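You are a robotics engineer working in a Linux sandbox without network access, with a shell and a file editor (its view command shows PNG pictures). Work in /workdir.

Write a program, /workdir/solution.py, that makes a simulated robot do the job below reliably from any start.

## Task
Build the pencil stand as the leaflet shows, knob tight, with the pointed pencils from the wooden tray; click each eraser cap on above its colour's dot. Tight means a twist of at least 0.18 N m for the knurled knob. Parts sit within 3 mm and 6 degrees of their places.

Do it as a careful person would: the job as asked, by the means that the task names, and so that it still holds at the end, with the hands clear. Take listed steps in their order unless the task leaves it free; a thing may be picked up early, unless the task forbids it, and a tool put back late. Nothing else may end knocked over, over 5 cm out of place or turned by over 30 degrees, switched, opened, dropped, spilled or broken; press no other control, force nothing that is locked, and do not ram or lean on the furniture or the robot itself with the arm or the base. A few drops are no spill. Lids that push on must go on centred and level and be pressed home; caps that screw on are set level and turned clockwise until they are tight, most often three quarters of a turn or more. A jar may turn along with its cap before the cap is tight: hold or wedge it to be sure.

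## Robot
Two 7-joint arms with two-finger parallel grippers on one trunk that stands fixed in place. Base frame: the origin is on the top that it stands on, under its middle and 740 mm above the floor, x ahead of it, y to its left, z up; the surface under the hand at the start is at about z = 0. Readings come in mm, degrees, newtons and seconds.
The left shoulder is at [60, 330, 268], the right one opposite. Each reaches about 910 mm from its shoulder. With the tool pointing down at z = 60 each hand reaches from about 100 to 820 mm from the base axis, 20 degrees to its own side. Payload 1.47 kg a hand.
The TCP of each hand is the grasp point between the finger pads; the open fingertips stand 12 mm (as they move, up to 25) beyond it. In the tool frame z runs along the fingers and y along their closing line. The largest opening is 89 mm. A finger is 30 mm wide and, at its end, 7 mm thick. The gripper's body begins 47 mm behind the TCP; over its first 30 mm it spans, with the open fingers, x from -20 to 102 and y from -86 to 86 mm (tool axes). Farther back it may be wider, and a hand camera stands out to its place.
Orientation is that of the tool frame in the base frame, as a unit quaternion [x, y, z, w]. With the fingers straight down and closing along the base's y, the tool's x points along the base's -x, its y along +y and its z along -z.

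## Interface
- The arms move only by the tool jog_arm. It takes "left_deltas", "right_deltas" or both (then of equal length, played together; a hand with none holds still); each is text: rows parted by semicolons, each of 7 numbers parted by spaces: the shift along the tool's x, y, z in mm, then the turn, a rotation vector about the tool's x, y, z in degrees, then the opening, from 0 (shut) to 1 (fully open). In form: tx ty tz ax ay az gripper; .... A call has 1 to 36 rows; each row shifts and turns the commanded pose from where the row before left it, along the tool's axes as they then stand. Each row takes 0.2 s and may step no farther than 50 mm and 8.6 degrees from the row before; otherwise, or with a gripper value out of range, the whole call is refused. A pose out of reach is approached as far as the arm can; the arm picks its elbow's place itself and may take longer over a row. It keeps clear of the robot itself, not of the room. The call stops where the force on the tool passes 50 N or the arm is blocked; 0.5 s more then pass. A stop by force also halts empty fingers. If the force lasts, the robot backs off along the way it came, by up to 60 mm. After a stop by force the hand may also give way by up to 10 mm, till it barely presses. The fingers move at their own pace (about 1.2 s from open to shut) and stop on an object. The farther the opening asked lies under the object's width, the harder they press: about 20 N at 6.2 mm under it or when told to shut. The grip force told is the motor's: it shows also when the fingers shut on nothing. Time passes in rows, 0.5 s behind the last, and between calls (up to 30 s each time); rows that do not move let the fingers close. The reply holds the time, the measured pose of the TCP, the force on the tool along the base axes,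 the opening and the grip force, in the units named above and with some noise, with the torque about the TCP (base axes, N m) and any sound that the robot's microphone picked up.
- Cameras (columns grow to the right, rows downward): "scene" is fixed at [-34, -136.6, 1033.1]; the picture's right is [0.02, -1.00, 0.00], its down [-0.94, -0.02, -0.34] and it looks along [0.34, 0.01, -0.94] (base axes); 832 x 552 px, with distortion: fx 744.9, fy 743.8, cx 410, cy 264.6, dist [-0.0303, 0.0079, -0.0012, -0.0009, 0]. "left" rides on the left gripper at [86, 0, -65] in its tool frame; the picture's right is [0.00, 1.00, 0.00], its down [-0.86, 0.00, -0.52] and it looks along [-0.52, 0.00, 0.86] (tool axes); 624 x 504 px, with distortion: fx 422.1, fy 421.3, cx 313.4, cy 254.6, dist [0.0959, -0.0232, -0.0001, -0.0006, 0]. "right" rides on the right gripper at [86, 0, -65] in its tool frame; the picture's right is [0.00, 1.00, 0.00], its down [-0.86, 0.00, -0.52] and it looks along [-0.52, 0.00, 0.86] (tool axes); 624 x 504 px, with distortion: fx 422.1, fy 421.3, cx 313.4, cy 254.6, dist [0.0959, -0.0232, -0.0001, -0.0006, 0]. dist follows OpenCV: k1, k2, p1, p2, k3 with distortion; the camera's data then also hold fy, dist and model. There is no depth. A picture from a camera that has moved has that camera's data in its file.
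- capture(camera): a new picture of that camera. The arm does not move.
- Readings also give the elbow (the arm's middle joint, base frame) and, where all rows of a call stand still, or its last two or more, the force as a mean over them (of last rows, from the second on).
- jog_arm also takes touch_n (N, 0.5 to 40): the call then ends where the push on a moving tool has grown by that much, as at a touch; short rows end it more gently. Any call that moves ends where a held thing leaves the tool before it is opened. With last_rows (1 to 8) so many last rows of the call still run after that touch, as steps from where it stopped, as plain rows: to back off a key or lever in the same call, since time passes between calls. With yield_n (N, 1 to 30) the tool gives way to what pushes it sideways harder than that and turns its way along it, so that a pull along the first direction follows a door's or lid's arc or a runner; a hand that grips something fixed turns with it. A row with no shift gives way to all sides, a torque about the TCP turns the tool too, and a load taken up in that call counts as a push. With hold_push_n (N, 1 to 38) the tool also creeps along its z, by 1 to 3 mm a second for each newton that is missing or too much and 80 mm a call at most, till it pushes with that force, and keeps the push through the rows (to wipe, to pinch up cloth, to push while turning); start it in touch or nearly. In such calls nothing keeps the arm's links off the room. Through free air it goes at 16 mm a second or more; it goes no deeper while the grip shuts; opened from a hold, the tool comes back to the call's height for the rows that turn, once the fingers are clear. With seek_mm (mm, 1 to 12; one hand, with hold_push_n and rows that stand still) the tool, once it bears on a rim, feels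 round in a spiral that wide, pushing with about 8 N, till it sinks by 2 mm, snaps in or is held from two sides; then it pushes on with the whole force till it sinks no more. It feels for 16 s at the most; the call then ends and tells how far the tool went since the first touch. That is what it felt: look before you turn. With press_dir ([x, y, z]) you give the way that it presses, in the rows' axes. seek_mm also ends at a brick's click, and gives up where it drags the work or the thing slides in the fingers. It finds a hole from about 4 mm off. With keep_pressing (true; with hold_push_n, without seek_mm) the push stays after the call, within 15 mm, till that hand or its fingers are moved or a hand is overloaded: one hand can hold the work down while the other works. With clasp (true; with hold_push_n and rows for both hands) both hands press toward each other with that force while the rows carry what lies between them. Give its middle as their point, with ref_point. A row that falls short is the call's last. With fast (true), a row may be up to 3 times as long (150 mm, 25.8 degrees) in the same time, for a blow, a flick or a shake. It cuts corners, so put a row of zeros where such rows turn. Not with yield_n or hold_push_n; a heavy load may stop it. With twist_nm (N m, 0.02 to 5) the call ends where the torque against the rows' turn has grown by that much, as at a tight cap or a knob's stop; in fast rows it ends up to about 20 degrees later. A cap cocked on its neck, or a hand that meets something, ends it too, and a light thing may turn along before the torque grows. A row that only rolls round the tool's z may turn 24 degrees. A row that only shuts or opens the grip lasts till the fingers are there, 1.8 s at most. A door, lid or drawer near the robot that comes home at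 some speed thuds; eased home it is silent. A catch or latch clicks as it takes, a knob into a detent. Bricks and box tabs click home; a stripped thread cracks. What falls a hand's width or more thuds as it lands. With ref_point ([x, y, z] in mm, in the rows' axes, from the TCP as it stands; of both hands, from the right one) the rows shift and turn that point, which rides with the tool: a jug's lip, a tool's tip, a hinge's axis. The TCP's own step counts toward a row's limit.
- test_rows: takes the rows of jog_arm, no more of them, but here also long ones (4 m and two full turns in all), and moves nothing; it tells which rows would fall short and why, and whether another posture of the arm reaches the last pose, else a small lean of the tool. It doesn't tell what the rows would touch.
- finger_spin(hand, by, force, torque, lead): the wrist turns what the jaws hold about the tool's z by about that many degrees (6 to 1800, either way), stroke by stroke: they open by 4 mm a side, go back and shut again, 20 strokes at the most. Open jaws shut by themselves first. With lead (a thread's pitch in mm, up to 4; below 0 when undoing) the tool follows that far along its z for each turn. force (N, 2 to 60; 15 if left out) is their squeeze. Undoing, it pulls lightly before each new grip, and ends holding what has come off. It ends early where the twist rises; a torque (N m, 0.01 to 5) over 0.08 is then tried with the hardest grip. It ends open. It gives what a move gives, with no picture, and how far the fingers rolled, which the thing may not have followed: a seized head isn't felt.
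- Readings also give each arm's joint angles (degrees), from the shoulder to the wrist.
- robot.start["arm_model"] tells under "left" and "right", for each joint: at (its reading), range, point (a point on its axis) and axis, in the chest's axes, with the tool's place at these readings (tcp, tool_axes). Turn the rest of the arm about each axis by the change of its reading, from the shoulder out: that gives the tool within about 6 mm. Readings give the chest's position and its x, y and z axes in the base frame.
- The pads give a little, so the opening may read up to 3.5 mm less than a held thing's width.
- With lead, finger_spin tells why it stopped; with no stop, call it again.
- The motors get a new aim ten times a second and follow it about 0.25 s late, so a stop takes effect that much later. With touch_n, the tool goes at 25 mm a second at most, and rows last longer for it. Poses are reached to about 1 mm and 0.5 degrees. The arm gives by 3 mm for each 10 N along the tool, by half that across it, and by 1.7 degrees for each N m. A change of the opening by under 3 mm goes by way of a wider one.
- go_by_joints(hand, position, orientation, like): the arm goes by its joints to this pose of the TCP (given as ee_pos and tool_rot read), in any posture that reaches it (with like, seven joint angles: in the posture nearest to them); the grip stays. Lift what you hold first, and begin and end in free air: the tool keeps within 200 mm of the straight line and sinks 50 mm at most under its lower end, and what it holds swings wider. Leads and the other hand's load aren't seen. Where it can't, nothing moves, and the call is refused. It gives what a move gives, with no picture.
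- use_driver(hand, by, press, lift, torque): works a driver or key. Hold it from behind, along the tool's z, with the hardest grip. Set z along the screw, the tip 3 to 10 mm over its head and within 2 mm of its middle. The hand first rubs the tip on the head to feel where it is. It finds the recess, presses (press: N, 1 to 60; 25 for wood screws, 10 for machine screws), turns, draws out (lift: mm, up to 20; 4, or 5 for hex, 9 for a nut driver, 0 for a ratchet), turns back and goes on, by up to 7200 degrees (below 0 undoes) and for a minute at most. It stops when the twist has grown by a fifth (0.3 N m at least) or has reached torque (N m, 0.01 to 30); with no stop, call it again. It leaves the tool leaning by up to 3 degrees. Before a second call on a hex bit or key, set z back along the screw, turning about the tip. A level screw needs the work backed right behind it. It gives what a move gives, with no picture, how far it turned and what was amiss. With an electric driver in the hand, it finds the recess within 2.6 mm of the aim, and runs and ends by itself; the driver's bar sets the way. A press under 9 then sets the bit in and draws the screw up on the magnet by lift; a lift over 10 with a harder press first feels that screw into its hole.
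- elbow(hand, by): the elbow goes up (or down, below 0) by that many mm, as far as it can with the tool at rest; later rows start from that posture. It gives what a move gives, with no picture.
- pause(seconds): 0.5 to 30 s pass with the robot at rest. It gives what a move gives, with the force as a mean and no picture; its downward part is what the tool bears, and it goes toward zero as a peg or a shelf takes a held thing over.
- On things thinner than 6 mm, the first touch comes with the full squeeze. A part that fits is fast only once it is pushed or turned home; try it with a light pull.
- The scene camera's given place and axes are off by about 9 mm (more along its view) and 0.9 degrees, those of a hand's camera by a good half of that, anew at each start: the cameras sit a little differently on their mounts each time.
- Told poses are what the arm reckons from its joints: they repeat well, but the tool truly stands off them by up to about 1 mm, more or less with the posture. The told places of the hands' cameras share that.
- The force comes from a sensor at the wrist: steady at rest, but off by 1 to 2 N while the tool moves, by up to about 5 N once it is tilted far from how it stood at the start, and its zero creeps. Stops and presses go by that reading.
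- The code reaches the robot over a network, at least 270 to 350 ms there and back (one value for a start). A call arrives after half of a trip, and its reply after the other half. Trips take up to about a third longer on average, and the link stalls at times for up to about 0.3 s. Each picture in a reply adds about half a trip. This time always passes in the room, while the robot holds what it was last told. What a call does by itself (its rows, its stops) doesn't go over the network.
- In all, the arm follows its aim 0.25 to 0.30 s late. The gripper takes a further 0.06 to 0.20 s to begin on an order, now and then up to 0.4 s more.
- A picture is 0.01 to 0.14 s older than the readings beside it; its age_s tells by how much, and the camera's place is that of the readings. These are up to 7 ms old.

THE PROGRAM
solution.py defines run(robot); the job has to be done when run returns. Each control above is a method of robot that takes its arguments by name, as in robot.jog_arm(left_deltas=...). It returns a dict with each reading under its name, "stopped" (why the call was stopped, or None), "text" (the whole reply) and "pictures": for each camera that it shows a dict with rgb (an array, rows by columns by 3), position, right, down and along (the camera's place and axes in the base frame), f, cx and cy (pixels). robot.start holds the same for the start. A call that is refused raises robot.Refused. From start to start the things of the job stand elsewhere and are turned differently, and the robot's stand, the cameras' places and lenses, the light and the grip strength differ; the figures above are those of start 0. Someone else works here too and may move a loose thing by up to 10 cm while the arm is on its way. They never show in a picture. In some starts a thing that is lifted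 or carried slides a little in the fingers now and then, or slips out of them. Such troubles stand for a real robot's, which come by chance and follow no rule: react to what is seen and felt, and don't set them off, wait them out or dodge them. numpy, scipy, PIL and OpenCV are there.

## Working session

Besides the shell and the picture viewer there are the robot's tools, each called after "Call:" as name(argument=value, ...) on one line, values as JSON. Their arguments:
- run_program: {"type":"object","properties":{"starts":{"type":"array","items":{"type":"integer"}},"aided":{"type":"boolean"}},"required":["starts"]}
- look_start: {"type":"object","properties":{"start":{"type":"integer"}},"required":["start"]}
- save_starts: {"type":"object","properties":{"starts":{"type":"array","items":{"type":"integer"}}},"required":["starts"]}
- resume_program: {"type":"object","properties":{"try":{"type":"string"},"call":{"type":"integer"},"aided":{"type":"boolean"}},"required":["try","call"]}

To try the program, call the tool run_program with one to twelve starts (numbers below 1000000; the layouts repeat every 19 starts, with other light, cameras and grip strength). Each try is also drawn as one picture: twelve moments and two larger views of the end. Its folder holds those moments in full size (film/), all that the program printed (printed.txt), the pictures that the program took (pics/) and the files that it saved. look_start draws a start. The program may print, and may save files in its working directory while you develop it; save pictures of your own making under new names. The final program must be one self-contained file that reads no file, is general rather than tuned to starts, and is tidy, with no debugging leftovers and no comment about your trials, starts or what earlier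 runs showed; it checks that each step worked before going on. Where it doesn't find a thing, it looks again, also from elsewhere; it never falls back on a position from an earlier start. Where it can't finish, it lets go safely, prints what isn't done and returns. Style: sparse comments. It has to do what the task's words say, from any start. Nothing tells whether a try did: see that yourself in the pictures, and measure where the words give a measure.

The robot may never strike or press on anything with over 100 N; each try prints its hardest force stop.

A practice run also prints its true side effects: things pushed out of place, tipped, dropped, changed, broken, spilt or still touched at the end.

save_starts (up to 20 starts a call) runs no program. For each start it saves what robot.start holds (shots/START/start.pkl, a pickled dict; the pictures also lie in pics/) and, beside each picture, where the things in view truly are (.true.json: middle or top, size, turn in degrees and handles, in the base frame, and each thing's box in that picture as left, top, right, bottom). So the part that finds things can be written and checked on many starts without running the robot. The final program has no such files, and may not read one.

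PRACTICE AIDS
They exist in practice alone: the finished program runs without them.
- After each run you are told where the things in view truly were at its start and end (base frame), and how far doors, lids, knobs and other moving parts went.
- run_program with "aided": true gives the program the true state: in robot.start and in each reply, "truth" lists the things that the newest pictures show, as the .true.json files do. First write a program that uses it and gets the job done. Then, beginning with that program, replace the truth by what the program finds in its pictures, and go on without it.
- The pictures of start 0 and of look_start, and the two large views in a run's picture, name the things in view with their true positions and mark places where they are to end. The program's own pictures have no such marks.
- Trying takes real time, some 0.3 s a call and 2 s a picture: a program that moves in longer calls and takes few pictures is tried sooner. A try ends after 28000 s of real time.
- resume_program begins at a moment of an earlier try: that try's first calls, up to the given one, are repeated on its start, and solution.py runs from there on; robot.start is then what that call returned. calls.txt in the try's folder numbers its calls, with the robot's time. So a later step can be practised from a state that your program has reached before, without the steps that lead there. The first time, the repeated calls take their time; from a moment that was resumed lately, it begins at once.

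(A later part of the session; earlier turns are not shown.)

View /workdir/tmp/a.png

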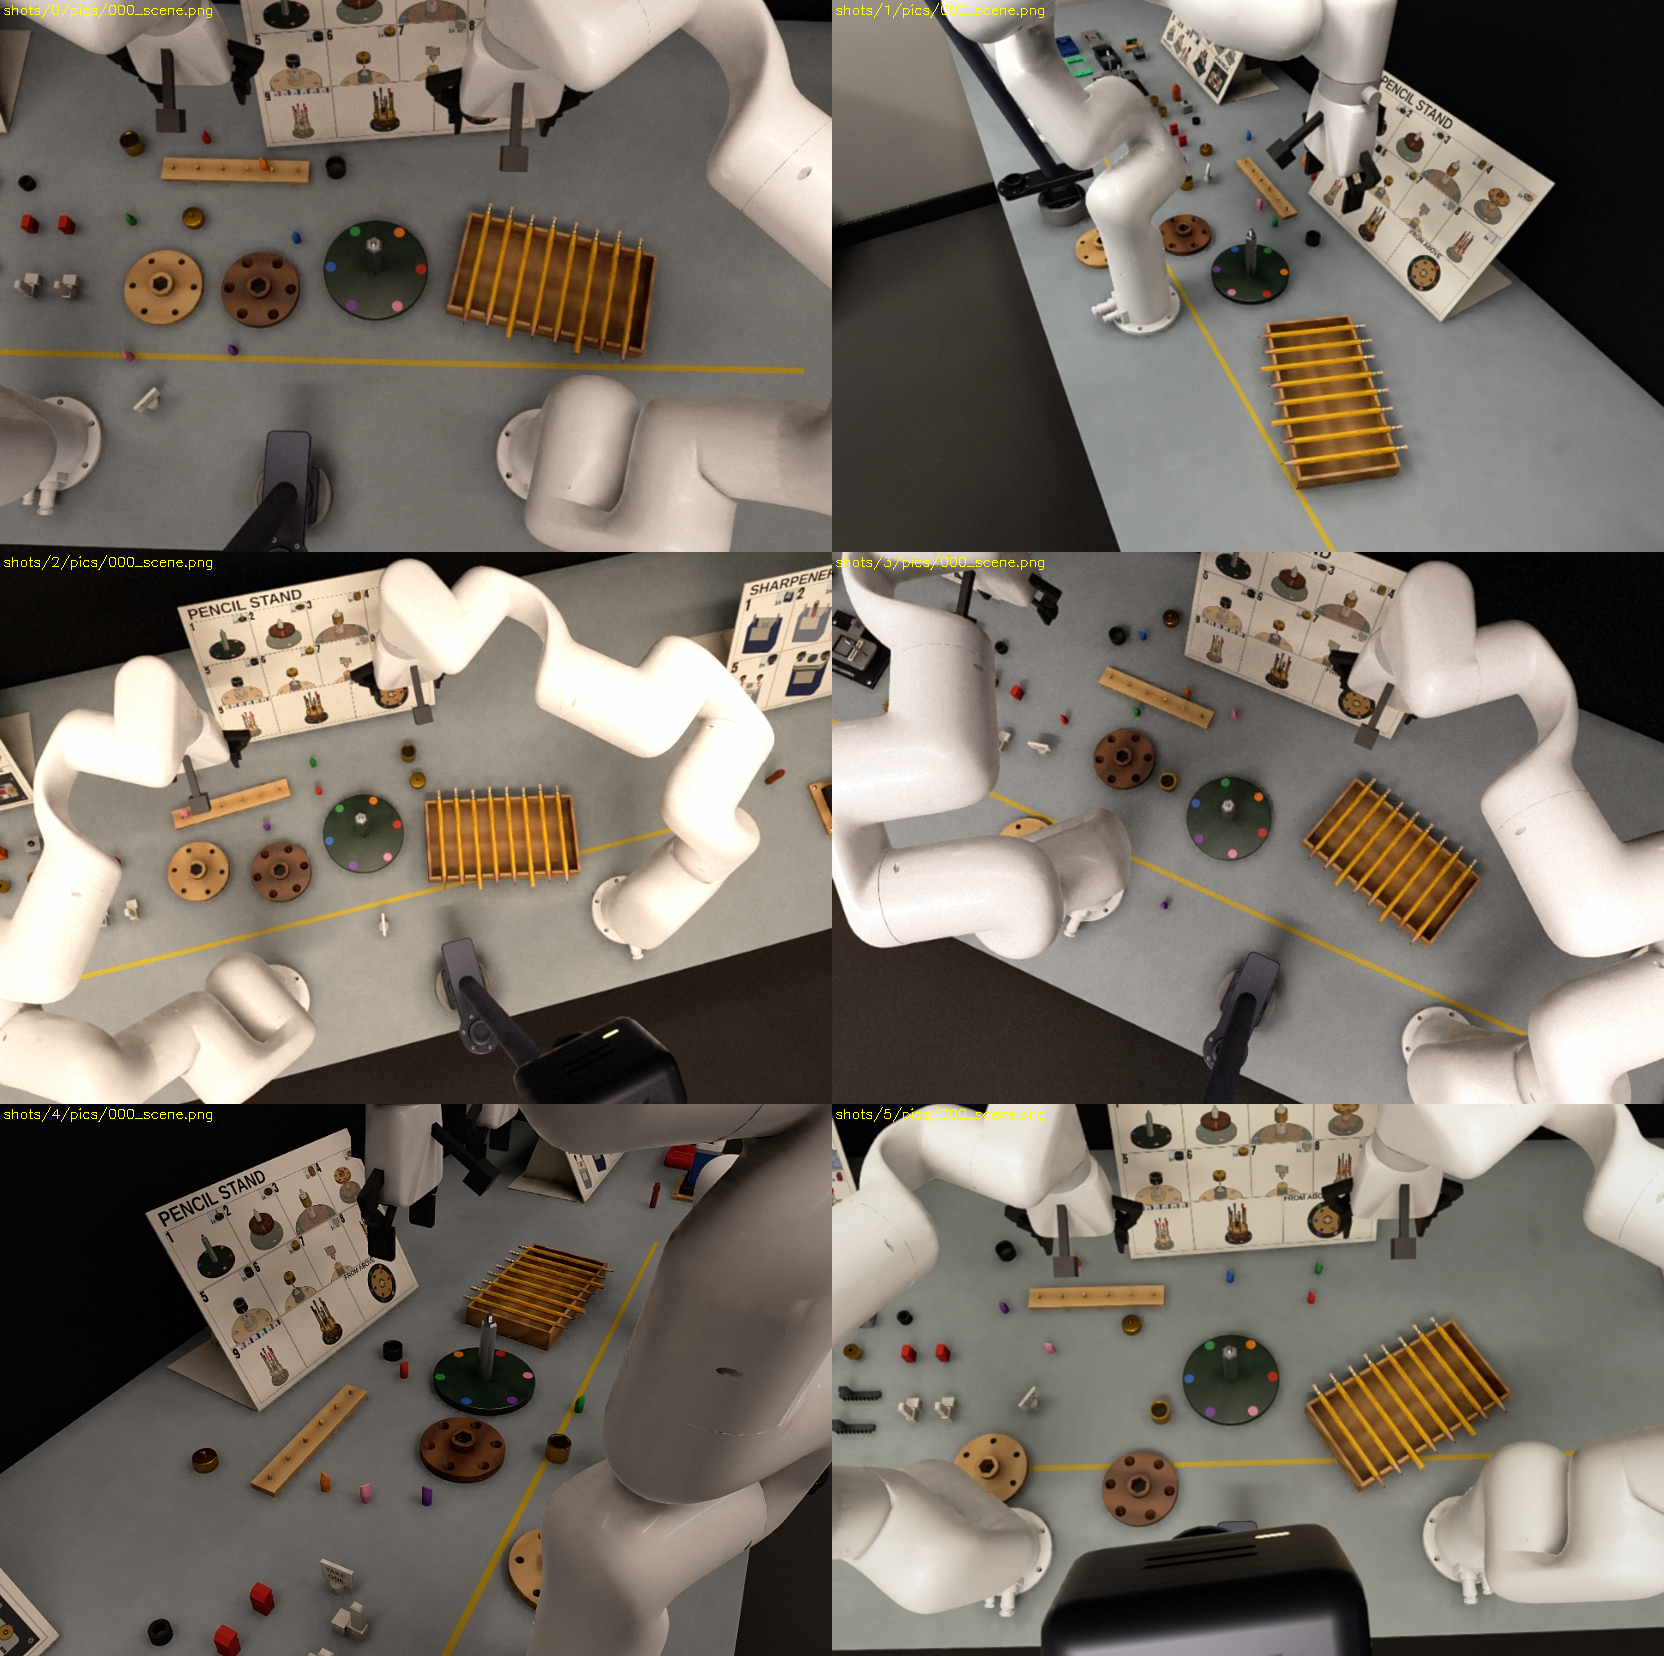

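View /workdir/tmp/b.png

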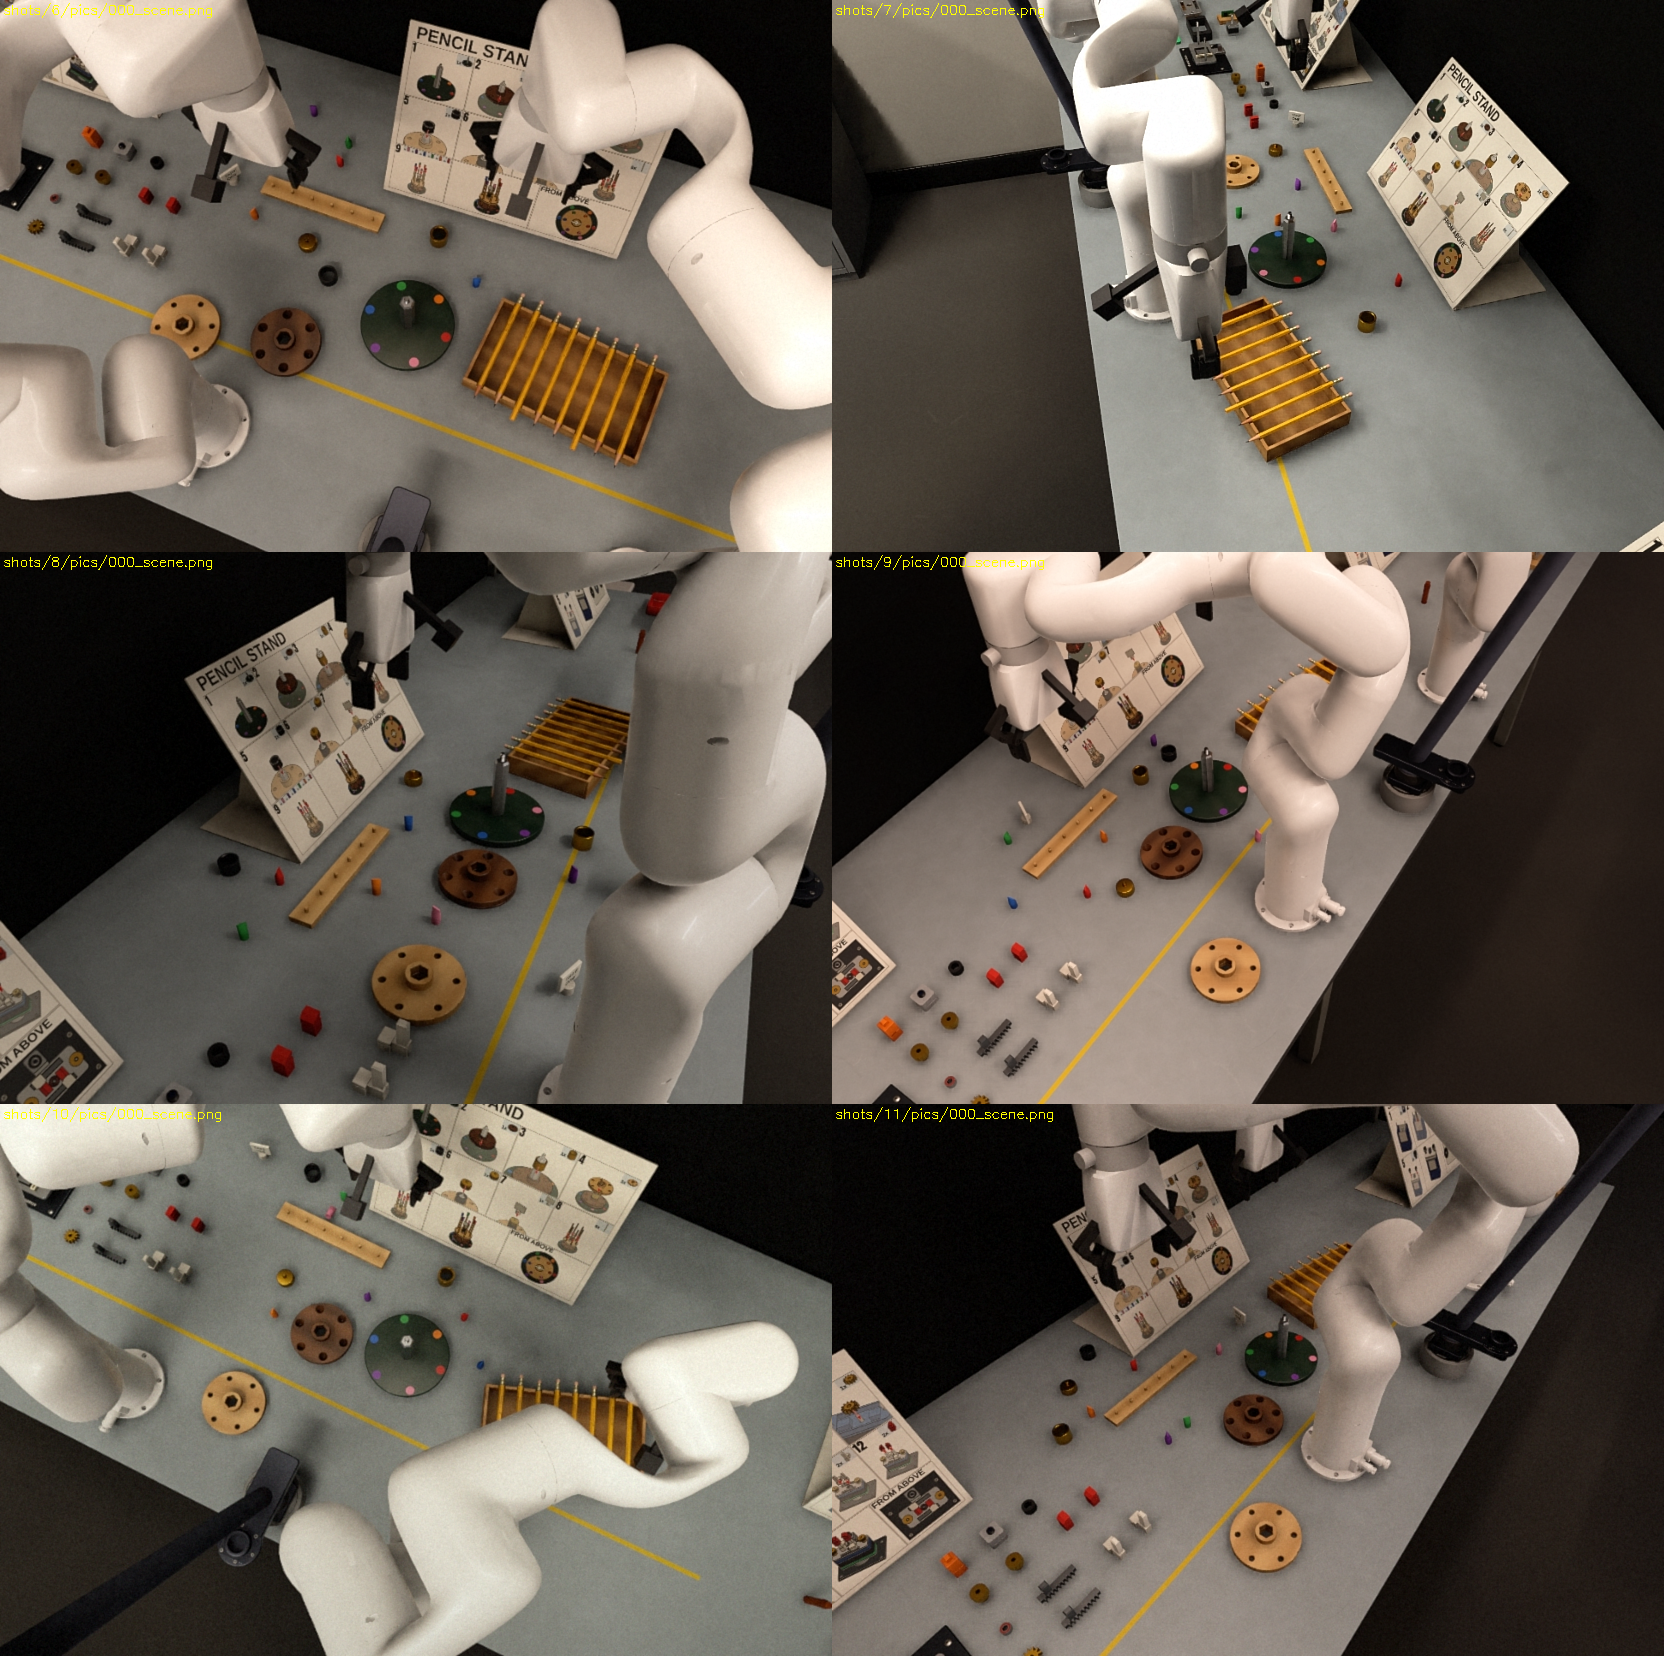

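View /workdir/tmp/c.png

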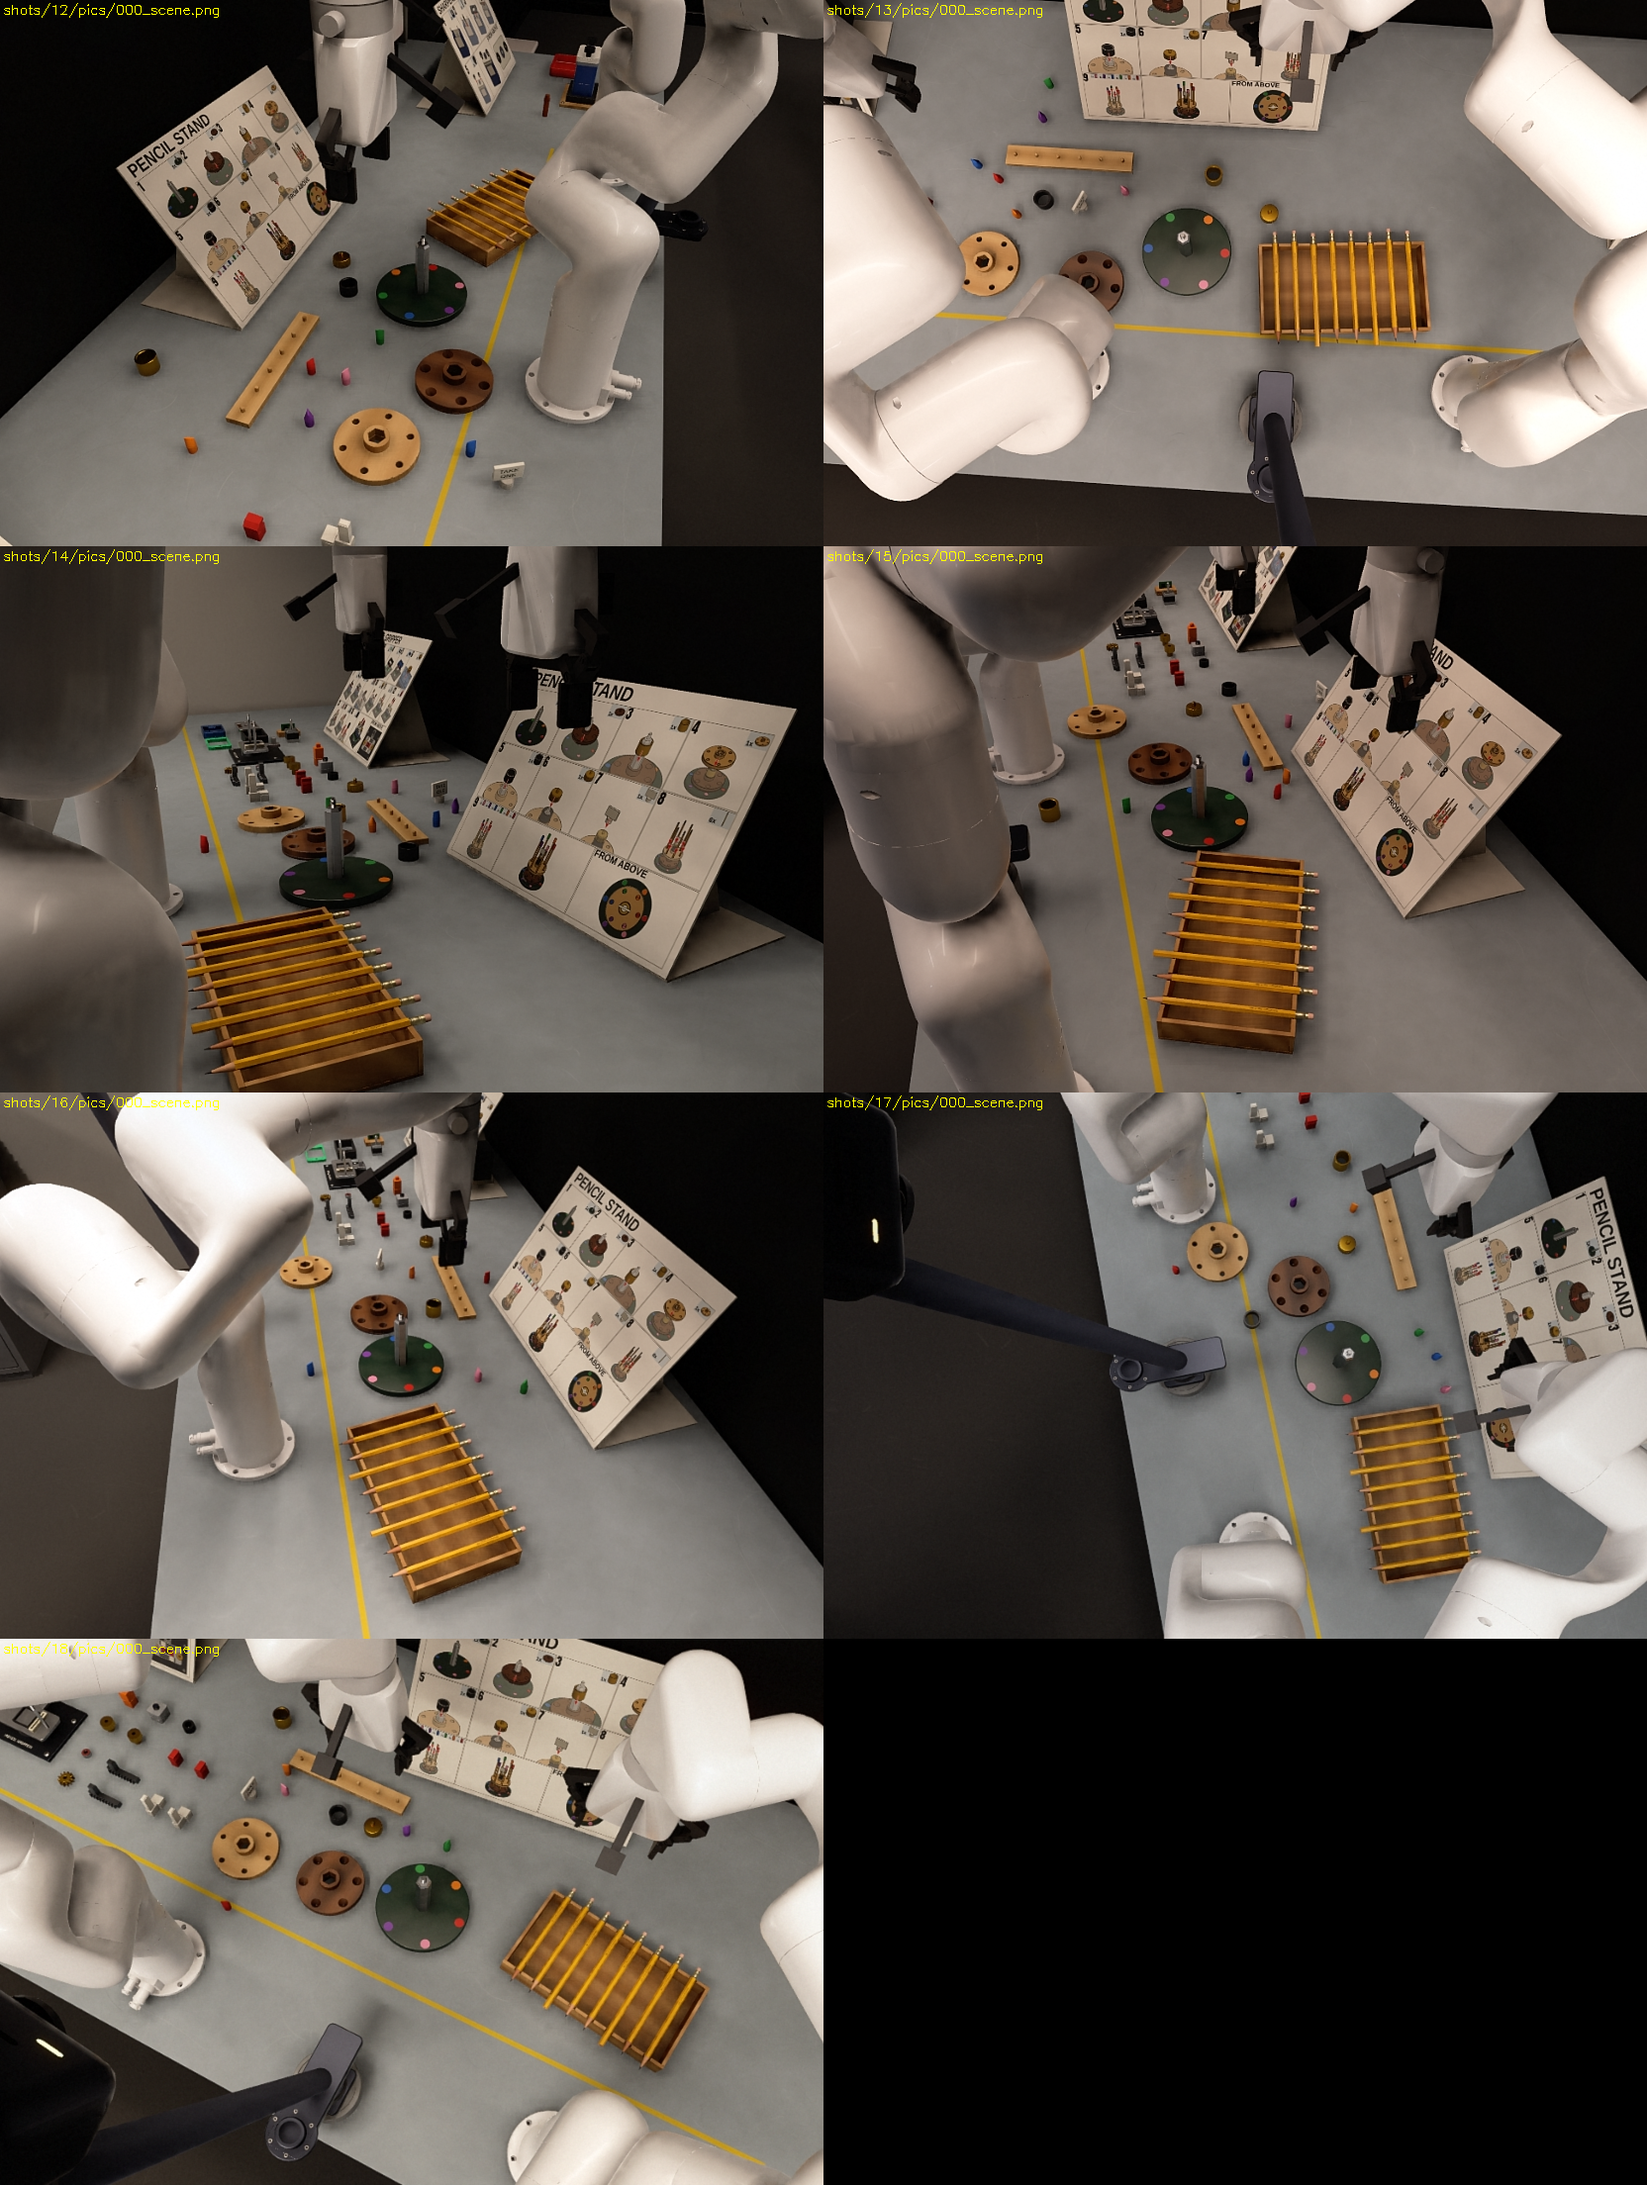

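```bash
cd /workdir; cat > tmp/tab.py <<'E'
import pickle, json, numpy as np
for s in range(19):
    d=pickle.load(open(f'shots/{s}/start.pkl','rb'))
    th={}
    for c in ['scene','left','right']:
        for t in json.load(open(f'shots/{s}/pics/000_{c}.true.json'))['things']:
            th[(t['name'],tuple(t['centre']))]=t
    print(s,'L',d['left_ee_pos'],'R',d['right_ee_pos'],'sh',d['arm_model']['left']['point'][0],d['arm_model']['right']['point'][0],d['chest position'], 'rot',d['left_tool_rot'],d['right_tool_rot'])
    print('   ','; '.join(f"{k[0][:8]} {int(k[1][0])},{int(k[1][1])},{int(k[1][2])} y{int(t['yaw'])}" for k,t in sorted(th.items()) if 'pencil' not in k[0]))
    p=[t for k,t in sorted(th.items(),key=lambda kv:-kv[0][1][1]) if 'pencil' in k[0]]
    if p: print('    pencils',len(p),p[0]['centre'],p[-1]['centre'],p[0]['yaw'])
E
python3 tmp/tab.py
```

```text
0 L [450.0, 109.2, 273.8] R [396.3, -240.5, 311.4] sh [60.0, 330.0, 0.0] [60.0, -330.0, 0.0] [-0.1, 0.0, 268.0] rot [0.0, 1.0, 0.0, 0.0] [0.001, 1.0, -0.001, 0.001]
    brass sp 513,287,13 y114; eraser c 365,24,13 y30; eraser c 388,272,13 y38; eraser c 479,80,23 y52; eraser c 528,176,13 y4; guide di 285,210,13 y-90; knurled  394,180,13 y48; small si 119,205,20 y-41; socket d 285,70,14 y-90; top coll 482,-28,10 y-11
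    pencils 6 [325.0, -241.0, 35.0] [275.0, -459.0, 35.0] 168.0
1 L [384.4, -75.3, 313.5] R [325.2, -482.5, 304.9] sh [60.0, 330.0, 0.0] [60.0, -330.0, 0.0] [0.1, 0.1, 268.0] rot [0.0, 1.0, 0.0, 0.0] [0.0, 1.0, 0.001, 0.0]
    brass sp 268,-38,13 y79; eraser c 384,-242,13 y93; eraser c 483,64,13 y98; eraser c 543,-145,13 y-70; eraser c 552,-91,13 y89; guide di 39,-147,13 y23; knurled  364,62,13 y65; small si 320,-44,20 y57; socket d 199,-188,14 y-85; top coll 429,-321,10 y108
    pencils 6 [288.0, -534.0, 35.0] [212.0, -745.0, 35.0] 160.0
2 L [407.3, 321.8, 298.4] R [462.6, -10.7, 297.5] sh [60.0, 330.0, 0.0] [60.0, -330.0, 0.0] [-0.1, -0.1, 268.1] rot [0.0, 1.0, 0.0, 0.0] [0.0, 1.0, 0.0, 0.0]
    brass sp 454,-17,13 y-111; eraser c 377,279,13 y106; eraser c 422,168,13 y79; eraser c 481,167,13 y-174; eraser c 507,397,13 y-58; guide di 323,418,13 y-166; knurled  397,-21,13 y92; small si 141,110,20 y171; socket d 285,270,14 y-90; top coll 594,411,10 y-92
    pencils 6 [267.0, -32.0, 35.0] [222.0, -251.0, 35.0] 169.0
3 L [375.9, 518.8, 322.8] R [462.7, 5.0, 284.7] sh [60.0, 330.0, 0.0] [60.0, -330.0, 0.0] [-0.1, 0.1, 268.1] rot [0.0, 1.0, -0.001, 0.0] [0.0, 1.0, 0.0, 0.0]
    brass sp 284,282,13 y16; eraser c 315,511,13 y56; eraser c 384,395,13 y-109; eraser c 456,325,13 y49; eraser c 527,453,13 y-83; guide di 71,459,13 y108; knurled  583,420,13 y160; small si 247,520,20 y103; socket d 292,375,14 y177; top coll 507,497,10 y122
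    pencils 6 [346.0, -29.0, 35.0] [283.0, -243.0, 35.0] 164.0
4 L [390.3, 31.3, 284.0] R [424.0, -309.1, 270.0] sh [60.0, 330.0, 0.0] [60.0, -330.0, 0.0] [0.0, 0.0, 268.0] rot [0.001, 1.0, 0.0, 0.0] [0.0, 1.0, 0.0, 0.0]
    brass sp 175,2,13 y110; eraser c 176,-101,13 y-120; eraser c 290,155,13 y-177; eraser c 411,194,13 y162; eraser c 433,-54,13 y-128; guide di 116,179,13 y75; knurled  569,232,13 y-69; small si 319,308,20 y-177; socket d 288,55,14 y-90; top coll 474,-93,10 y-86
    pencils 6 [334.0, -254.0, 35.0] [316.0, -477.0, 35.0] 176.0
5 L [421.1, 192.0, 252.9] R [416.9, -199.7, 280.2] sh [60.0, 330.0, 0.0] [60.0, -330.0, 0.0] [-0.1, 0.1, 268.1] rot [-0.003, 1.0, 0.0, -0.001] [0.0, 1.0, 0.0, -0.001]
    brass sp 265,115,13 y-177; eraser c 461,-130,13 y-139; eraser c 505,3,13 y-134; eraser c 517,-146,13 y23; eraser c 543,262,13 y47; guide di 182,369,13 y179; knurled  421,165,13 y-10; small si 287,315,20 y146; socket d 147,143,14 y82; top coll 568,385,10 y119
    pencils 6 [213.0, -168.0, 35.0] [323.0, -363.0, 35.0] -150.0
6 L [349.1, 304.3, 336.7] R [462.8, -10.3, 307.3] sh [60.0, 330.0, 0.0] [60.0, -330.0, 0.0] [-0.0, 0.1, 268.0] rot [0.0, 1.0, 0.0, 0.0] [0.001, 1.0, 0.0, 0.0]
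    brass sp 484,111,13 y-161; eraser c 412,426,13 y162; eraser c 429,25,13 y-73; eraser c 564,329,13 y-105; eraser c 606,331,13 y29; guide di 186,439,13 y113; knurled  396,317,13 y-105; small si 463,494,20 y-28; socket d 223,276,14 y-159; top coll 351,259,10 y145
    pencils 6 [331.0, -44.0, 35.0] [307.0, -267.0, 35.0] 174.0
7 L [389.2, -42.3, 304.2] R [68.3, -730.4, 347.8] sh [60.0, 330.0, 0.0] [60.0, -330.0, 0.0] [-0.0, -0.0, 267.8] rot [0.0, 1.0, 0.0, 0.0] [0.0, 1.0, 0.0, 0.0]
    brass sp 408,-491,13 y-102; eraser c 261,-144,13 y177; eraser c 332,-186,13 y-162; eraser c 406,-85,13 y-60; eraser c 437,-232,13 y54; eraser c 504,-408,13 y-84; guide di 286,0,13 y6; knurled  396,52,13 y33; small si 473,146,20 y148; top coll 202,-344,10 y104
    pencils 6 [177.0, -449.0, 35.0] [229.0, -667.0, 35.0] -166.0
8 L [462.2, 15.4, 253.7] R [330.9, -323.7, 351.8] sh [60.0, 330.0, 0.0] [60.0, -330.0, 0.0] [-0.0, -0.0, 267.9] rot [0.001, 1.0, 0.0, 0.0] [0.0, 1.0, -0.001, 0.0]
    brass sp 180,-89,13 y112; eraser c 413,139,13 y-155; eraser c 436,-10,13 y24; eraser c 528,287,13 y-127; eraser c 546,181,13 y109; guide di 292,259,13 y-96; knurled  486,-133,13 y-154; small si 132,189,20 y68; socket d 295,56,14 y-88; top coll 628,189,10 y-173
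    pencils 6 [272.0, -250.0, 35.0] [238.0, -471.0, 35.0] 171.0
9 L [401.9, 473.7, 345.1] R [388.4, 49.2, 324.5] sh [60.0, 330.0, 0.0] [60.0, -330.0, 0.0] [-0.0, -0.1, 267.9] rot [0.001, 1.0, 0.0, 0.0] [0.0, 1.0, 0.0, 0.0]
    brass sp 450,249,13 y111; eraser c 361,513,13 y126; eraser c 415,404,13 y168; eraser c 454,600,13 y10; eraser c 560,504,13 y103; guide di 79,503,13 y34; knurled  313,469,13 y46; small si 566,449,20 y154; socket d 292,362,14 y-93; top coll 442,170,10 y-15
    pencils 6 [289.0, 28.0, 35.0] [245.0, -192.0, 35.0] 169.0
10 L [491.7, 19.7, 257.7] R [351.2, -446.5, 266.1] sh [60.0, 330.0, 0.0] [60.0, -330.0, 0.0] [0.2, -0.1, 267.9] rot [0.0, 1.0, 0.0, 0.0] [-0.001, 1.0, 0.0, 0.0]
    brass sp 482,-96,13 y153; eraser c 285,156,13 y-168; eraser c 360,-221,13 y170; eraser c 429,-158,13 y116; eraser c 546,146,13 y-75; guide di 110,144,13 y-82; knurled  355,170,13 y102; small si 560,328,20 y102; socket d 290,61,14 y-89; top coll 564,222,10 y84
    pencils 6 [266.0, -294.0, 35.0] [338.0, -506.0, 35.0] -161.0
11 L [351.3, 467.6, 355.4] R [462.0, 42.3, 264.8] sh [60.0, 330.0, 0.0] [60.0, -330.0, 0.0] [0.0, 0.0, 268.1] rot [0.0, 1.0, 0.0, 0.001] [0.0, 1.0, -0.001, 0.001]
    brass sp 466,614,13 y3; eraser c 307,452,13 y56; eraser c 309,501,13 y-34; eraser c 466,547,13 y-173; eraser c 490,414,13 y79; guide di 62,539,13 y-82; knurled  551,533,13 y98; small si 408,172,20 y170; socket d 217,369,14 y-9; top coll 595,447,10 y132
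    pencils 6 [335.0, 46.0, 35.0] [293.0, -174.0, 35.0] 170.0
12 L [328.7, 419.0, 354.8] R [462.8, 3.2, 303.8] sh [60.0, 330.0, 0.0] [60.0, -330.0, 0.0] [-0.0, -0.1, 268.0] rot [0.002, 1.0, 0.0, -0.001] [0.0, 1.0, 0.0, 0.0]
    brass sp 652,489,13 y151; eraser c 168,481,13 y37; eraser c 348,328,13 y-164; eraser c 422,418,13 y-118; eraser c 510,590,13 y-162; guide di 285,510,13 y-90; knurled  483,163,13 y124; small si 116,509,20 y-152; socket d 219,372,14 y177; top coll 441,232,10 y16
    pencils 6 [289.0, 34.0, 35.0] [186.0, -165.0, 35.0] 153.0
13 L [365.3, 526.7, 353.6] R [462.7, 11.2, 337.8] sh [60.0, 330.0, 0.0] [60.0, -330.0, 0.0] [0.0, 0.0, 267.9] rot [0.0, 1.0, 0.0, 0.0] [0.0, 1.0, 0.0, 0.0]
    brass sp 407,118,13 y125; eraser c 317,454,13 y-131; eraser c 379,494,13 y50; eraser c 403,536,13 y65; eraser c 565,428,13 y126; guide di 227,495,13 y-98; knurled  346,17,13 y-89; small si 340,343,20 y157; socket d 203,314,14 y-97; top coll 345,410,10 y90
    pencils 6 [213.0, 0.0, 35.0] [229.0, -223.0, 35.0] -175.0
14 L [404.7, 438.6, 274.4] R [462.3, 18.0, 279.1] sh [60.0, 330.0, 0.0] [60.0, -330.0, 0.0] [-0.1, 0.3, 268.0] rot [0.0, 1.0, 0.0, 0.0] [0.0, 1.0, 0.0, 0.0]
    brass sp 388,575,13 y-91; eraser c 164,503,13 y-49; eraser c 388,631,13 y19; eraser c 428,500,13 y-99; eraser c 534,486,13 y-159; guide di 282,607,13 y-87; knurled  466,742,13 y-110; small si 588,611,20 y24; socket d 330,459,14 y-97; top coll 444,368,10 y40
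    pencils 6 [202.0, 142.0, 35.0] [215.0, -81.0, 35.0] -176.0
15 L [403.5, 225.7, 314.5] R [488.9, -94.4, 303.8] sh [60.0, 330.0, 0.0] [60.0, -330.0, 0.0] [0.0, -0.2, 267.9] rot [0.0, 1.0, 0.001, 0.0] [-0.001, 1.0, 0.0, 0.0]
    brass sp 93,171,13 y45; eraser c 212,157,13 y-164; eraser c 433,241,13 y-95; eraser c 458,136,13 y28; eraser c 485,173,13 y-60; guide di 191,441,13 y-30; knurled  381,440,13 y-80; small si 642,427,20 y100; socket d 285,270,14 y-90; top coll 468,502,10 y107
    pencils 6 [355.0, -53.0, 35.0] [273.0, -261.0, 35.0] 159.0
16 L [390.5, 29.3, 337.1] R [354.0, -298.5, 322.4] sh [60.0, 330.0, 0.0] [60.0, -330.0, 0.0] [0.1, 0.2, 268.2] rot [0.0, 1.0, 0.0, 0.0] [0.001, 1.0, -0.001, 0.001]
    brass sp 414,-54,13 y155; eraser c 161,-179,13 y-145; eraser c 399,79,13 y35; eraser c 513,-298,13 y45; eraser c 551,29,13 y17; guide di 179,137,13 y-67; knurled  461,203,13 y-84; small si 339,128,20 y71; socket d 307,-42,14 y-90; top coll 659,58,10 y155
    pencils 6 [282.0, -362.0, 35.0] [316.0, -584.0, 35.0] -171.0
17 L [376.5, 110.1, 338.7] R [423.8, -185.1, 290.0] sh [60.0, 330.0, 0.0] [60.0, -330.0, 0.0] [0.0, -0.0, 268.0] rot [0.0, 1.0, 0.001, 0.0] [0.0, 1.0, 0.0, 0.0]
    brass sp 364,326,13 y95; eraser c 20,181,13 y131; eraser c 365,232,13 y-38; eraser c 424,-20,13 y153; eraser c 444,-69,13 y144; guide di 101,201,13 y-90; knurled  336,166,13 y-7; small si 535,197,20 y77; socket d 232,107,14 y-90; top coll 137,63,10 y-168
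    pencils 6 [344.0, -177.0, 35.0] [331.0, -400.0, 35.0] 177.0
18 L [374.8, 115.0, 313.0] R [410.8, -213.2, 307.5] sh [60.0, 330.0, 0.0] [60.0, -330.0, 0.0] [-0.0, -0.0, 268.1] rot [0.0, 1.0, -0.001, 0.0] [0.001, 1.0, 0.0, 0.001]
    brass sp 535,395,13 y163; eraser c 178,289,13 y116; eraser c 436,17,13 y171; eraser c 444,332,13 y-69; eraser c 561,313,13 y144; guide di 281,317,13 y-90; knurled  413,144,13 y-99; small si 375,364,20 y-2; socket d 290,159,14 y-3; top coll 406,208,10 y20
    pencils 6 [354.0, -188.0, 35.0] [317.0, -409.0, 35.0] 171.0
```

```bash
cd /workdir; mkdir -p dev; cat > dev/lib0.py <<'E'
import numpy as np, time, pickle
from scipy.spatial.transform import Rotation as Rot
def Rz(d): return Rot.from_euler('z',d,degrees=True).as_matrix()
def Ry(d): return Rot.from_euler('y',d,degrees=True).as_matrix()
def Rx(d): return Rot.from_euler('x',d,degrees=True).as_matrix()
DOWN=np.diag([-1.,1,-1])
class B:
    def __init__(s,robot):
        s.r=robot; s.last=robot.start; s.g={'left':1.,'right':1.}; s.n=0
    def pose(s,h):
        return np.array(s.last[h+'_ee_pos'],float),Rot.from_quat(s.last[h+'_tool_rot']).as_matrix()
    def rows(s,h,p,R,g=None,step=45,ang=8):
        p0,R0=s.pose(h)
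        if g is None: g=s.g[h]
        s.g[h]=g
        p=np.array(p,float)
        rv=Rot.from_matrix(R0.T@R).as_rotvec(degrees=True)
        n=max(1,int(np.ceil(np.linalg.norm(p-p0)/step)),int(np.ceil(np.linalg.norm(rv)/ang)))
        out=[];Rc=R0
        for i in range(n):
            out.append([*(Rc.T@(p-p0)/n),*(rv/n),g])
            Rc=Rc@Rot.from_rotvec(rv/n,degrees=True).as_matrix()
        return out
    def jog(s,h,rows,**k):
        for i in range(0,len(rows),36):
            t=';'.join(' '.join('%.3f'%v for v in r) for r in rows[i:i+36])
            s.last=s.r.jog_arm(**{h+'_deltas':t},**k)
            if s.last['stopped']: print('STOP',s.last['stopped']); break
        return s.last
    def move(s,h,p,R,g=None,step=45,ang=8,**k):
        r=s.jog(h,s.rows(h,p,R,g,step,ang),**k)
        print('move',h,np.round(p,1),'->',r[h+'_ee_pos'],'t',r['time_s'],'F',r[h+'_wrist_force'],'gap',r[h+'_finger_gap'],list(r['pictures']))
        return r
    def cap(s,c,name=None):
        r=s.r.capture(camera=c)
        s.n+=1
        pickle.dump(r,open('cap_%s.pkl'%(name or '%03d'%s.n),'wb'))
        return r
    def view(s,h,target,dist,yaw=0,elev=59,name=None):
        "camera looks at target from dist, elevation elev"
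        R=Rz(yaw)@Ry(elev-58.8)@DOWN
        al=R@np.array([-0.518,0,0.855])
        c=np.array(target)-al*dist
        p=c-R@np.array([86,0,-65])
        s.move(h,p,R)
        return s.cap(h,name)
E
cat dev/lib0.py > solution.py; cat >> solution.py <<'E'
def run(robot):
    b=B(robot)
    b.move('left',[330,400,300],DOWN)
    print(b.last['text'])
    r=b.view('right',[620,-110,130],400,0,35,'leaf')
    print(r.keys()); print(r['text'])
    for i,(y,z,x) in enumerate([(0,190,650),(-210,190,650),(0,90,590),(-210,90,590)]):
        b.view('right',[x,y,z],240,0,35,'leaf%d'%i)
    b.cap('scene')
    print(robot.test_rows(right_deltas='0 0 -500 0 0 0 1; 0 0 -800 0 0 0 1'))
    print([a for a in dir(robot) if not a.startswith('_')])
E
```

```text
(no output)
```

Call:
run_program(starts=[0], aided=true)

```text
start 0: the program ran to its end; ended at 15 s after 13 calls; force stops 0; side effects: none; picture: runs/002_start0/film.png
truly, at the start (base frame, mm): socket disc middle [285.0, 70.0, 14.0], turned -90.0 degrees; brass spacer middle [513.0, 287.0, 13.0], turned 114.0 degrees; guide disc middle [285.0, 210.0, 13.0], turned -90.0 degrees; top collar middle [482.0, -28.0, 10.0], turned -11.0 degrees; pointed pencil middle [325.0, -241.0, 35.0], turned 168.0 degrees; pointed pencil middle [320.0, -272.0, 35.0], turned -12.0 degrees; pointed pencil middle [306.0, -335.0, 35.0], turned 168.0 degrees; pointed pencil middle [298.0, -366.0, 35.0], turned 168.0 degrees; pointed pencil middle [286.0, -429.0, 34.0], turned -12.0 degrees; pointed pencil middle [275.0, -459.0, 35.0], turned 168.0 degrees; knurled knob middle [394.0, 180.0, 13.0], turned 48.0 degrees; small sign middle [119.0, 205.0, 20.0], turned -41.0 degrees; eraser cap middle [528.0, 176.0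, 13.0], turned 4.0 degrees; eraser cap middle [479.0, 80.0, 23.0], turned 52.0 degrees; eraser cap middle [388.0, 272.0, 13.0], turned 38.0 degrees; eraser cap middle [365.0, 24.0, 13.0], turned 30.0 degrees
truly, at the end (base frame, mm): socket disc middle [285.0, 70.0, 14.0], turned -90.0 degrees; brass spacer middle [513.0, 287.0, 13.0], turned 114.0 degrees; guide disc middle [285.0, 210.0, 13.0], turned -90.0 degrees; top collar middle [482.0, -28.0, 10.0], turned -11.0 degrees; pointed pencil middle [325.0, -241.0, 35.0], turned 168.0 degrees; pointed pencil middle [320.0, -272.0, 35.0], turned -12.0 degrees; pointed pencil middle [306.0, -335.0, 35.0], turned 168.0 degrees; pointed pencil middle [298.0, -366.0, 35.0], turned 168.0 degrees; pointed pencil middle [286.0, -429.0, 34.0], turned -12.0 degrees; pointed pencil middle [275.0, -459.0, 35.0], turned 168.0 degrees; knurled knob middle [394.0, 180.0, 13.0], turned 48.0 degrees; small sign middle [119.0, 205.0, 20.0], turned -41.0 degrees; eraser cap middle [528.0, 176.0, 13.0], turned 4.0 degrees; eraser cap middle [479.0, 80.0, 23.0], turned 52.0 degrees; eraser cap middle [388.0, 272.0, 13.0], turned 38.0 degrees; eraser cap middle [365.0, 24.0, 13.0], turned 30.0 degrees
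rt by 746.0 mm and 0.0 degrees; no clear posture reaches the last pose from here)', 'right hand would fall short': 'row 2 (row 2: the arm is stretched; short by 746.0 mm and 0.0 degrees; no clear posture reaches the last pose from here)', 'truth': [{'name': 'socket disc', 'centre': [285.0, 70.0, 14.0], 'size': [111.0, 112.0, 28.0], 'yaw': -90.0, 'tilt': 0, 'foot_top_z': [0.0, 28.0]}, {'name': 'brass spacer', 'centre': [513.0, 287.0, 13.0], 'size': [31.0, 29.0, 26.0], 'yaw': 114.0, 'tilt': 0, 'foot_top_z': [0.0, 26.0]}, {'name': 'guide disc', 'centre': [285.0, 210.0, 13.0], 'size': [111.0, 112.0, 26.0], 'yaw': -90.0, 'tilt': 0, 'foot_top_z': [0.0, 26.0]}, {'name': 'top collar', 'centre': [482.0, -28.0, 10.0], 'size': [31.0, 29.0, 20.0], 'yaw': -11.0, 'tilt': 0, 'foot_top_z': [0.0, 20.0]}, {'name': 'pointed pencil', 'centre': [325.0, -241.0, 35.0], 'size': [7.0, 8.0, 190.0], 'yaw': 168.0, 'tilt': 90, 'foot_top_z': [31.0, 38.0]}, {'name': 'pointed pencil', 'centre': [320.0, -272.0, 35.0], 'size': [7.0, 8.0, 190.0], 'yaw': -12.0, 'tilt': 90, 'foot_top_z': [31.0, 38.0]}, {'name': 'pointed pencil', 'centre': [306.0, -335.0, 35.0], 'size': [7.0, 8.0, 190.0], 'yaw': 168.0, 'tilt': 90, 'foot_top_z': [31.0, 38.0]}, {'name': 'pointed pencil', 'centre': [298.0, -366.0, 35.0], 'size': [7.0, 8.0, 190.0], 'yaw': 168.0, 'tilt': 90, 'foot_top_z': [31.0, 38.0]}, {'name': 'pointed pencil', 'centre': [286.0, -429.0, 34.0], 'size': [7.0, 8.0, 190.0], 'yaw': -12.0, 'tilt': 90, 'foot_top_z': [31.0, 38.0]}, {'name': 'pointed pencil', 'centre': [275.0, -459.0, 35.0], 'size': [7.0, 8.0, 190.0], 'yaw': 168.0, 'tilt': 90, 'foot_top_z': [31.0, 38.0]}, {'name': 'knurled knob', 'centre': [394.0, 180.0, 13.0], 'size': [32.0, 31.0, 25.0], 'yaw': 48.0, 'tilt': 0, 'foot_top_z': [0.0, 25.0]}, {'name': 'small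 sign', 'centre': [119.0, 205.0, 20.0], 'size': [38.0, 18.0, 39.0], 'yaw': -41.0, 'tilt': 0, 'foot_top_z': [0.0, 39.0]}, {'name': 'eraser cap', 'centre': [528.0, 176.0, 13.0], 'size': [13.0, 13.0, 26.0], 'yaw': 4.0, 'tilt': 0, 'foot_top_z': [0.0, 26.0]}, {'name': 'eraser cap', 'centre': [479.0, 80.0, 23.0], 'size': [13.0, 13.0, 26.0], 'yaw': 52.0, 'tilt': 0, 'foot_top_z': [10.0, 36.0]}, {'name': 'eraser cap', 'centre': [388.0, 272.0, 13.0], 'size': [13.0, 13.0, 26.0], 'yaw': 38.0, 'tilt': 0, 'foot_top_z': [0.0, 26.0]}, {'name': 'eraser cap', 'centre': [365.0, 24.0, 13.0], 'size': [13.0, 13.0, 26.0], 'yaw': 30.0, 'tilt': 0, 'foot_top_z': [0.0, 26.0]}], 'pictures': {}}
['Refused', 'start']
```

```bash
cd /workdir; ls -R runs/002_start0; cut -c1-400 runs/002_start0/printed.txt; cut -c1-200 runs/002_start0/calls.txt
```

```text
runs/002_start0:
calls.txt
cap_006.pkl
cap_leaf.pkl
cap_leaf0.pkl
cap_leaf1.pkl
cap_leaf2.pkl
cap_leaf3.pkl
film
film.png
pics
printed.txt
solution.py

runs/002_start0/film:
00_0s.png
01_0s.png
02_7s.png
03_7s.png
04_7s.png
05_12s.png
06_12s.png
07_15s.png
08_15s.png
09_15s.png
10_15s.png
11_15s.png

runs/002_start0/pics:
000_left.json
000_left.png
000_right.json
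000_right.png
000_scene.json
000_scene.png
003_right.json
003_right.png
006_right.json
006_right.png
008_right.json
008_right.png
010_right.json
010_right.png
013_right.json
013_right.png
014_scene.json
014_scene.png
move left [330 400 300] -> [330.5, 400.5, 300.8] t 3.1 F [-0.1, 0.1, 0.2] gap 88.8 []
time_s: 3.1
left_ee_pos: [330.5, 400.5, 300.8]
left_tool_rot: [0.0, 1.0, 0.0, 0.0]
left_wrist_force: [-0.1, 0.1, 0.2]
left_wrist_torque: [-0.02, -0.01, 0.0]
left_finger_gap: 88.8
left_gripper_force: 0.0
left_joint angles: [29.7, -48.2, -30.0, 137.9, -21.9, 86.4, -169.9]
left_elbow: [-89.8, 446.1, 496.9]
right_ee_pos: [396.4, -240.3, 311.3]
right_tool_rot: [0.001, 1.0, -0.001, 0.001]
right_wrist_force: [-0.2, -0.2, 0.0]
right_wrist_torque: [0.04, -0.03, 0.0]
right_finger_gap: 88.8
right_gripper_force: 0.0
right_joint angles: [75.5, -39.9, -44.0, 126.3, -26.6, 85.3, -138.6]
right_elbow: [55.0, -492.9, 517.0]
left joints allow a turn about the tool's z of: [70.0, -360.0]
chest position: [-0.1, 0.0, 268.0]
chest axes: [[1.0, 0.0, 0.0], [0.0, 1.0, 0.0], [0.0, 0.0, 1.0]]
move right [ 397.3 -110.   334.5] -> [396.7, -109.6, 334.7] t 4.6 F [-0.2, 0.1, 0.2] gap 88.8 []
dict_keys(['stopped', 'text', 'taken', 'truth', 'pictures'])
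taken
move right [558.4   0.  302.8] -> [558.4, 0.4, 304.4] t 6.9 F [0.0, -0.1, 0.3] gap 88.8 []
move right [ 558.4 -210.   302.8] -> [557.2, -209.4, 300.3] t 9.2 F [0.2, -0.2, 0.0] gap 88.8 []
move right [498.4   0.  202.8] -> [499.2, 0.1, 203.5] t 11.8 F [-0.1, -0.4, 0.0] gap 88.8 []
move right [ 498.4 -210.   202.8] -> [498.3, -210.3, 203.1] t 14.2 F [0.1, -0.1, -0.1] gap 88.8 []
{'stopped': None, 'text': 'right hand would fall short: row 2 (row 2: the arm is stretched; short by 746.0 mm and 0.0 degrees; no clear posture reaches the last pose from here)', 'right hand would fall short': 'row 2 (row 2: the arm is stretched; short by 746.0 mm and 0.0 degrees; no clear posture reaches the last pose from here)', 'truth': [{'name': 'socket disc', 'centre': [285.0, 70.0, 14.0], '
['Refused', 'start']
1 3.1 s jog_arm
2 4.6 s jog_arm
3 4.9 s capture
4 6.9 s jog_arm
5 7.2 s capture
6 9.2 s jog_arm
7 9.6 s capture
8 11.8 s jog_arm
9 12.1 s capture
10 14.2 s jog_arm
11 14.5 s capture
12 14.9 s capture
13 15.4 s test_rows
```

```bash
cd /workdir; python3 - <<'E'
import cv2, numpy as np
ims=[cv2.resize(cv2.imread(f'runs/002_start0/pics/{n}_right.png')[::-1,::-1],None,fx=1.4,fy=1.4,interpolation=cv2.INTER_CUBIC) for n in ['006','008','010','013']]
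cv2.imwrite('tmp/a.png',np.vstack([np.hstack(ims[:2]),np.hstack(ims[2:])]))
E
```

```text
(no output)
```

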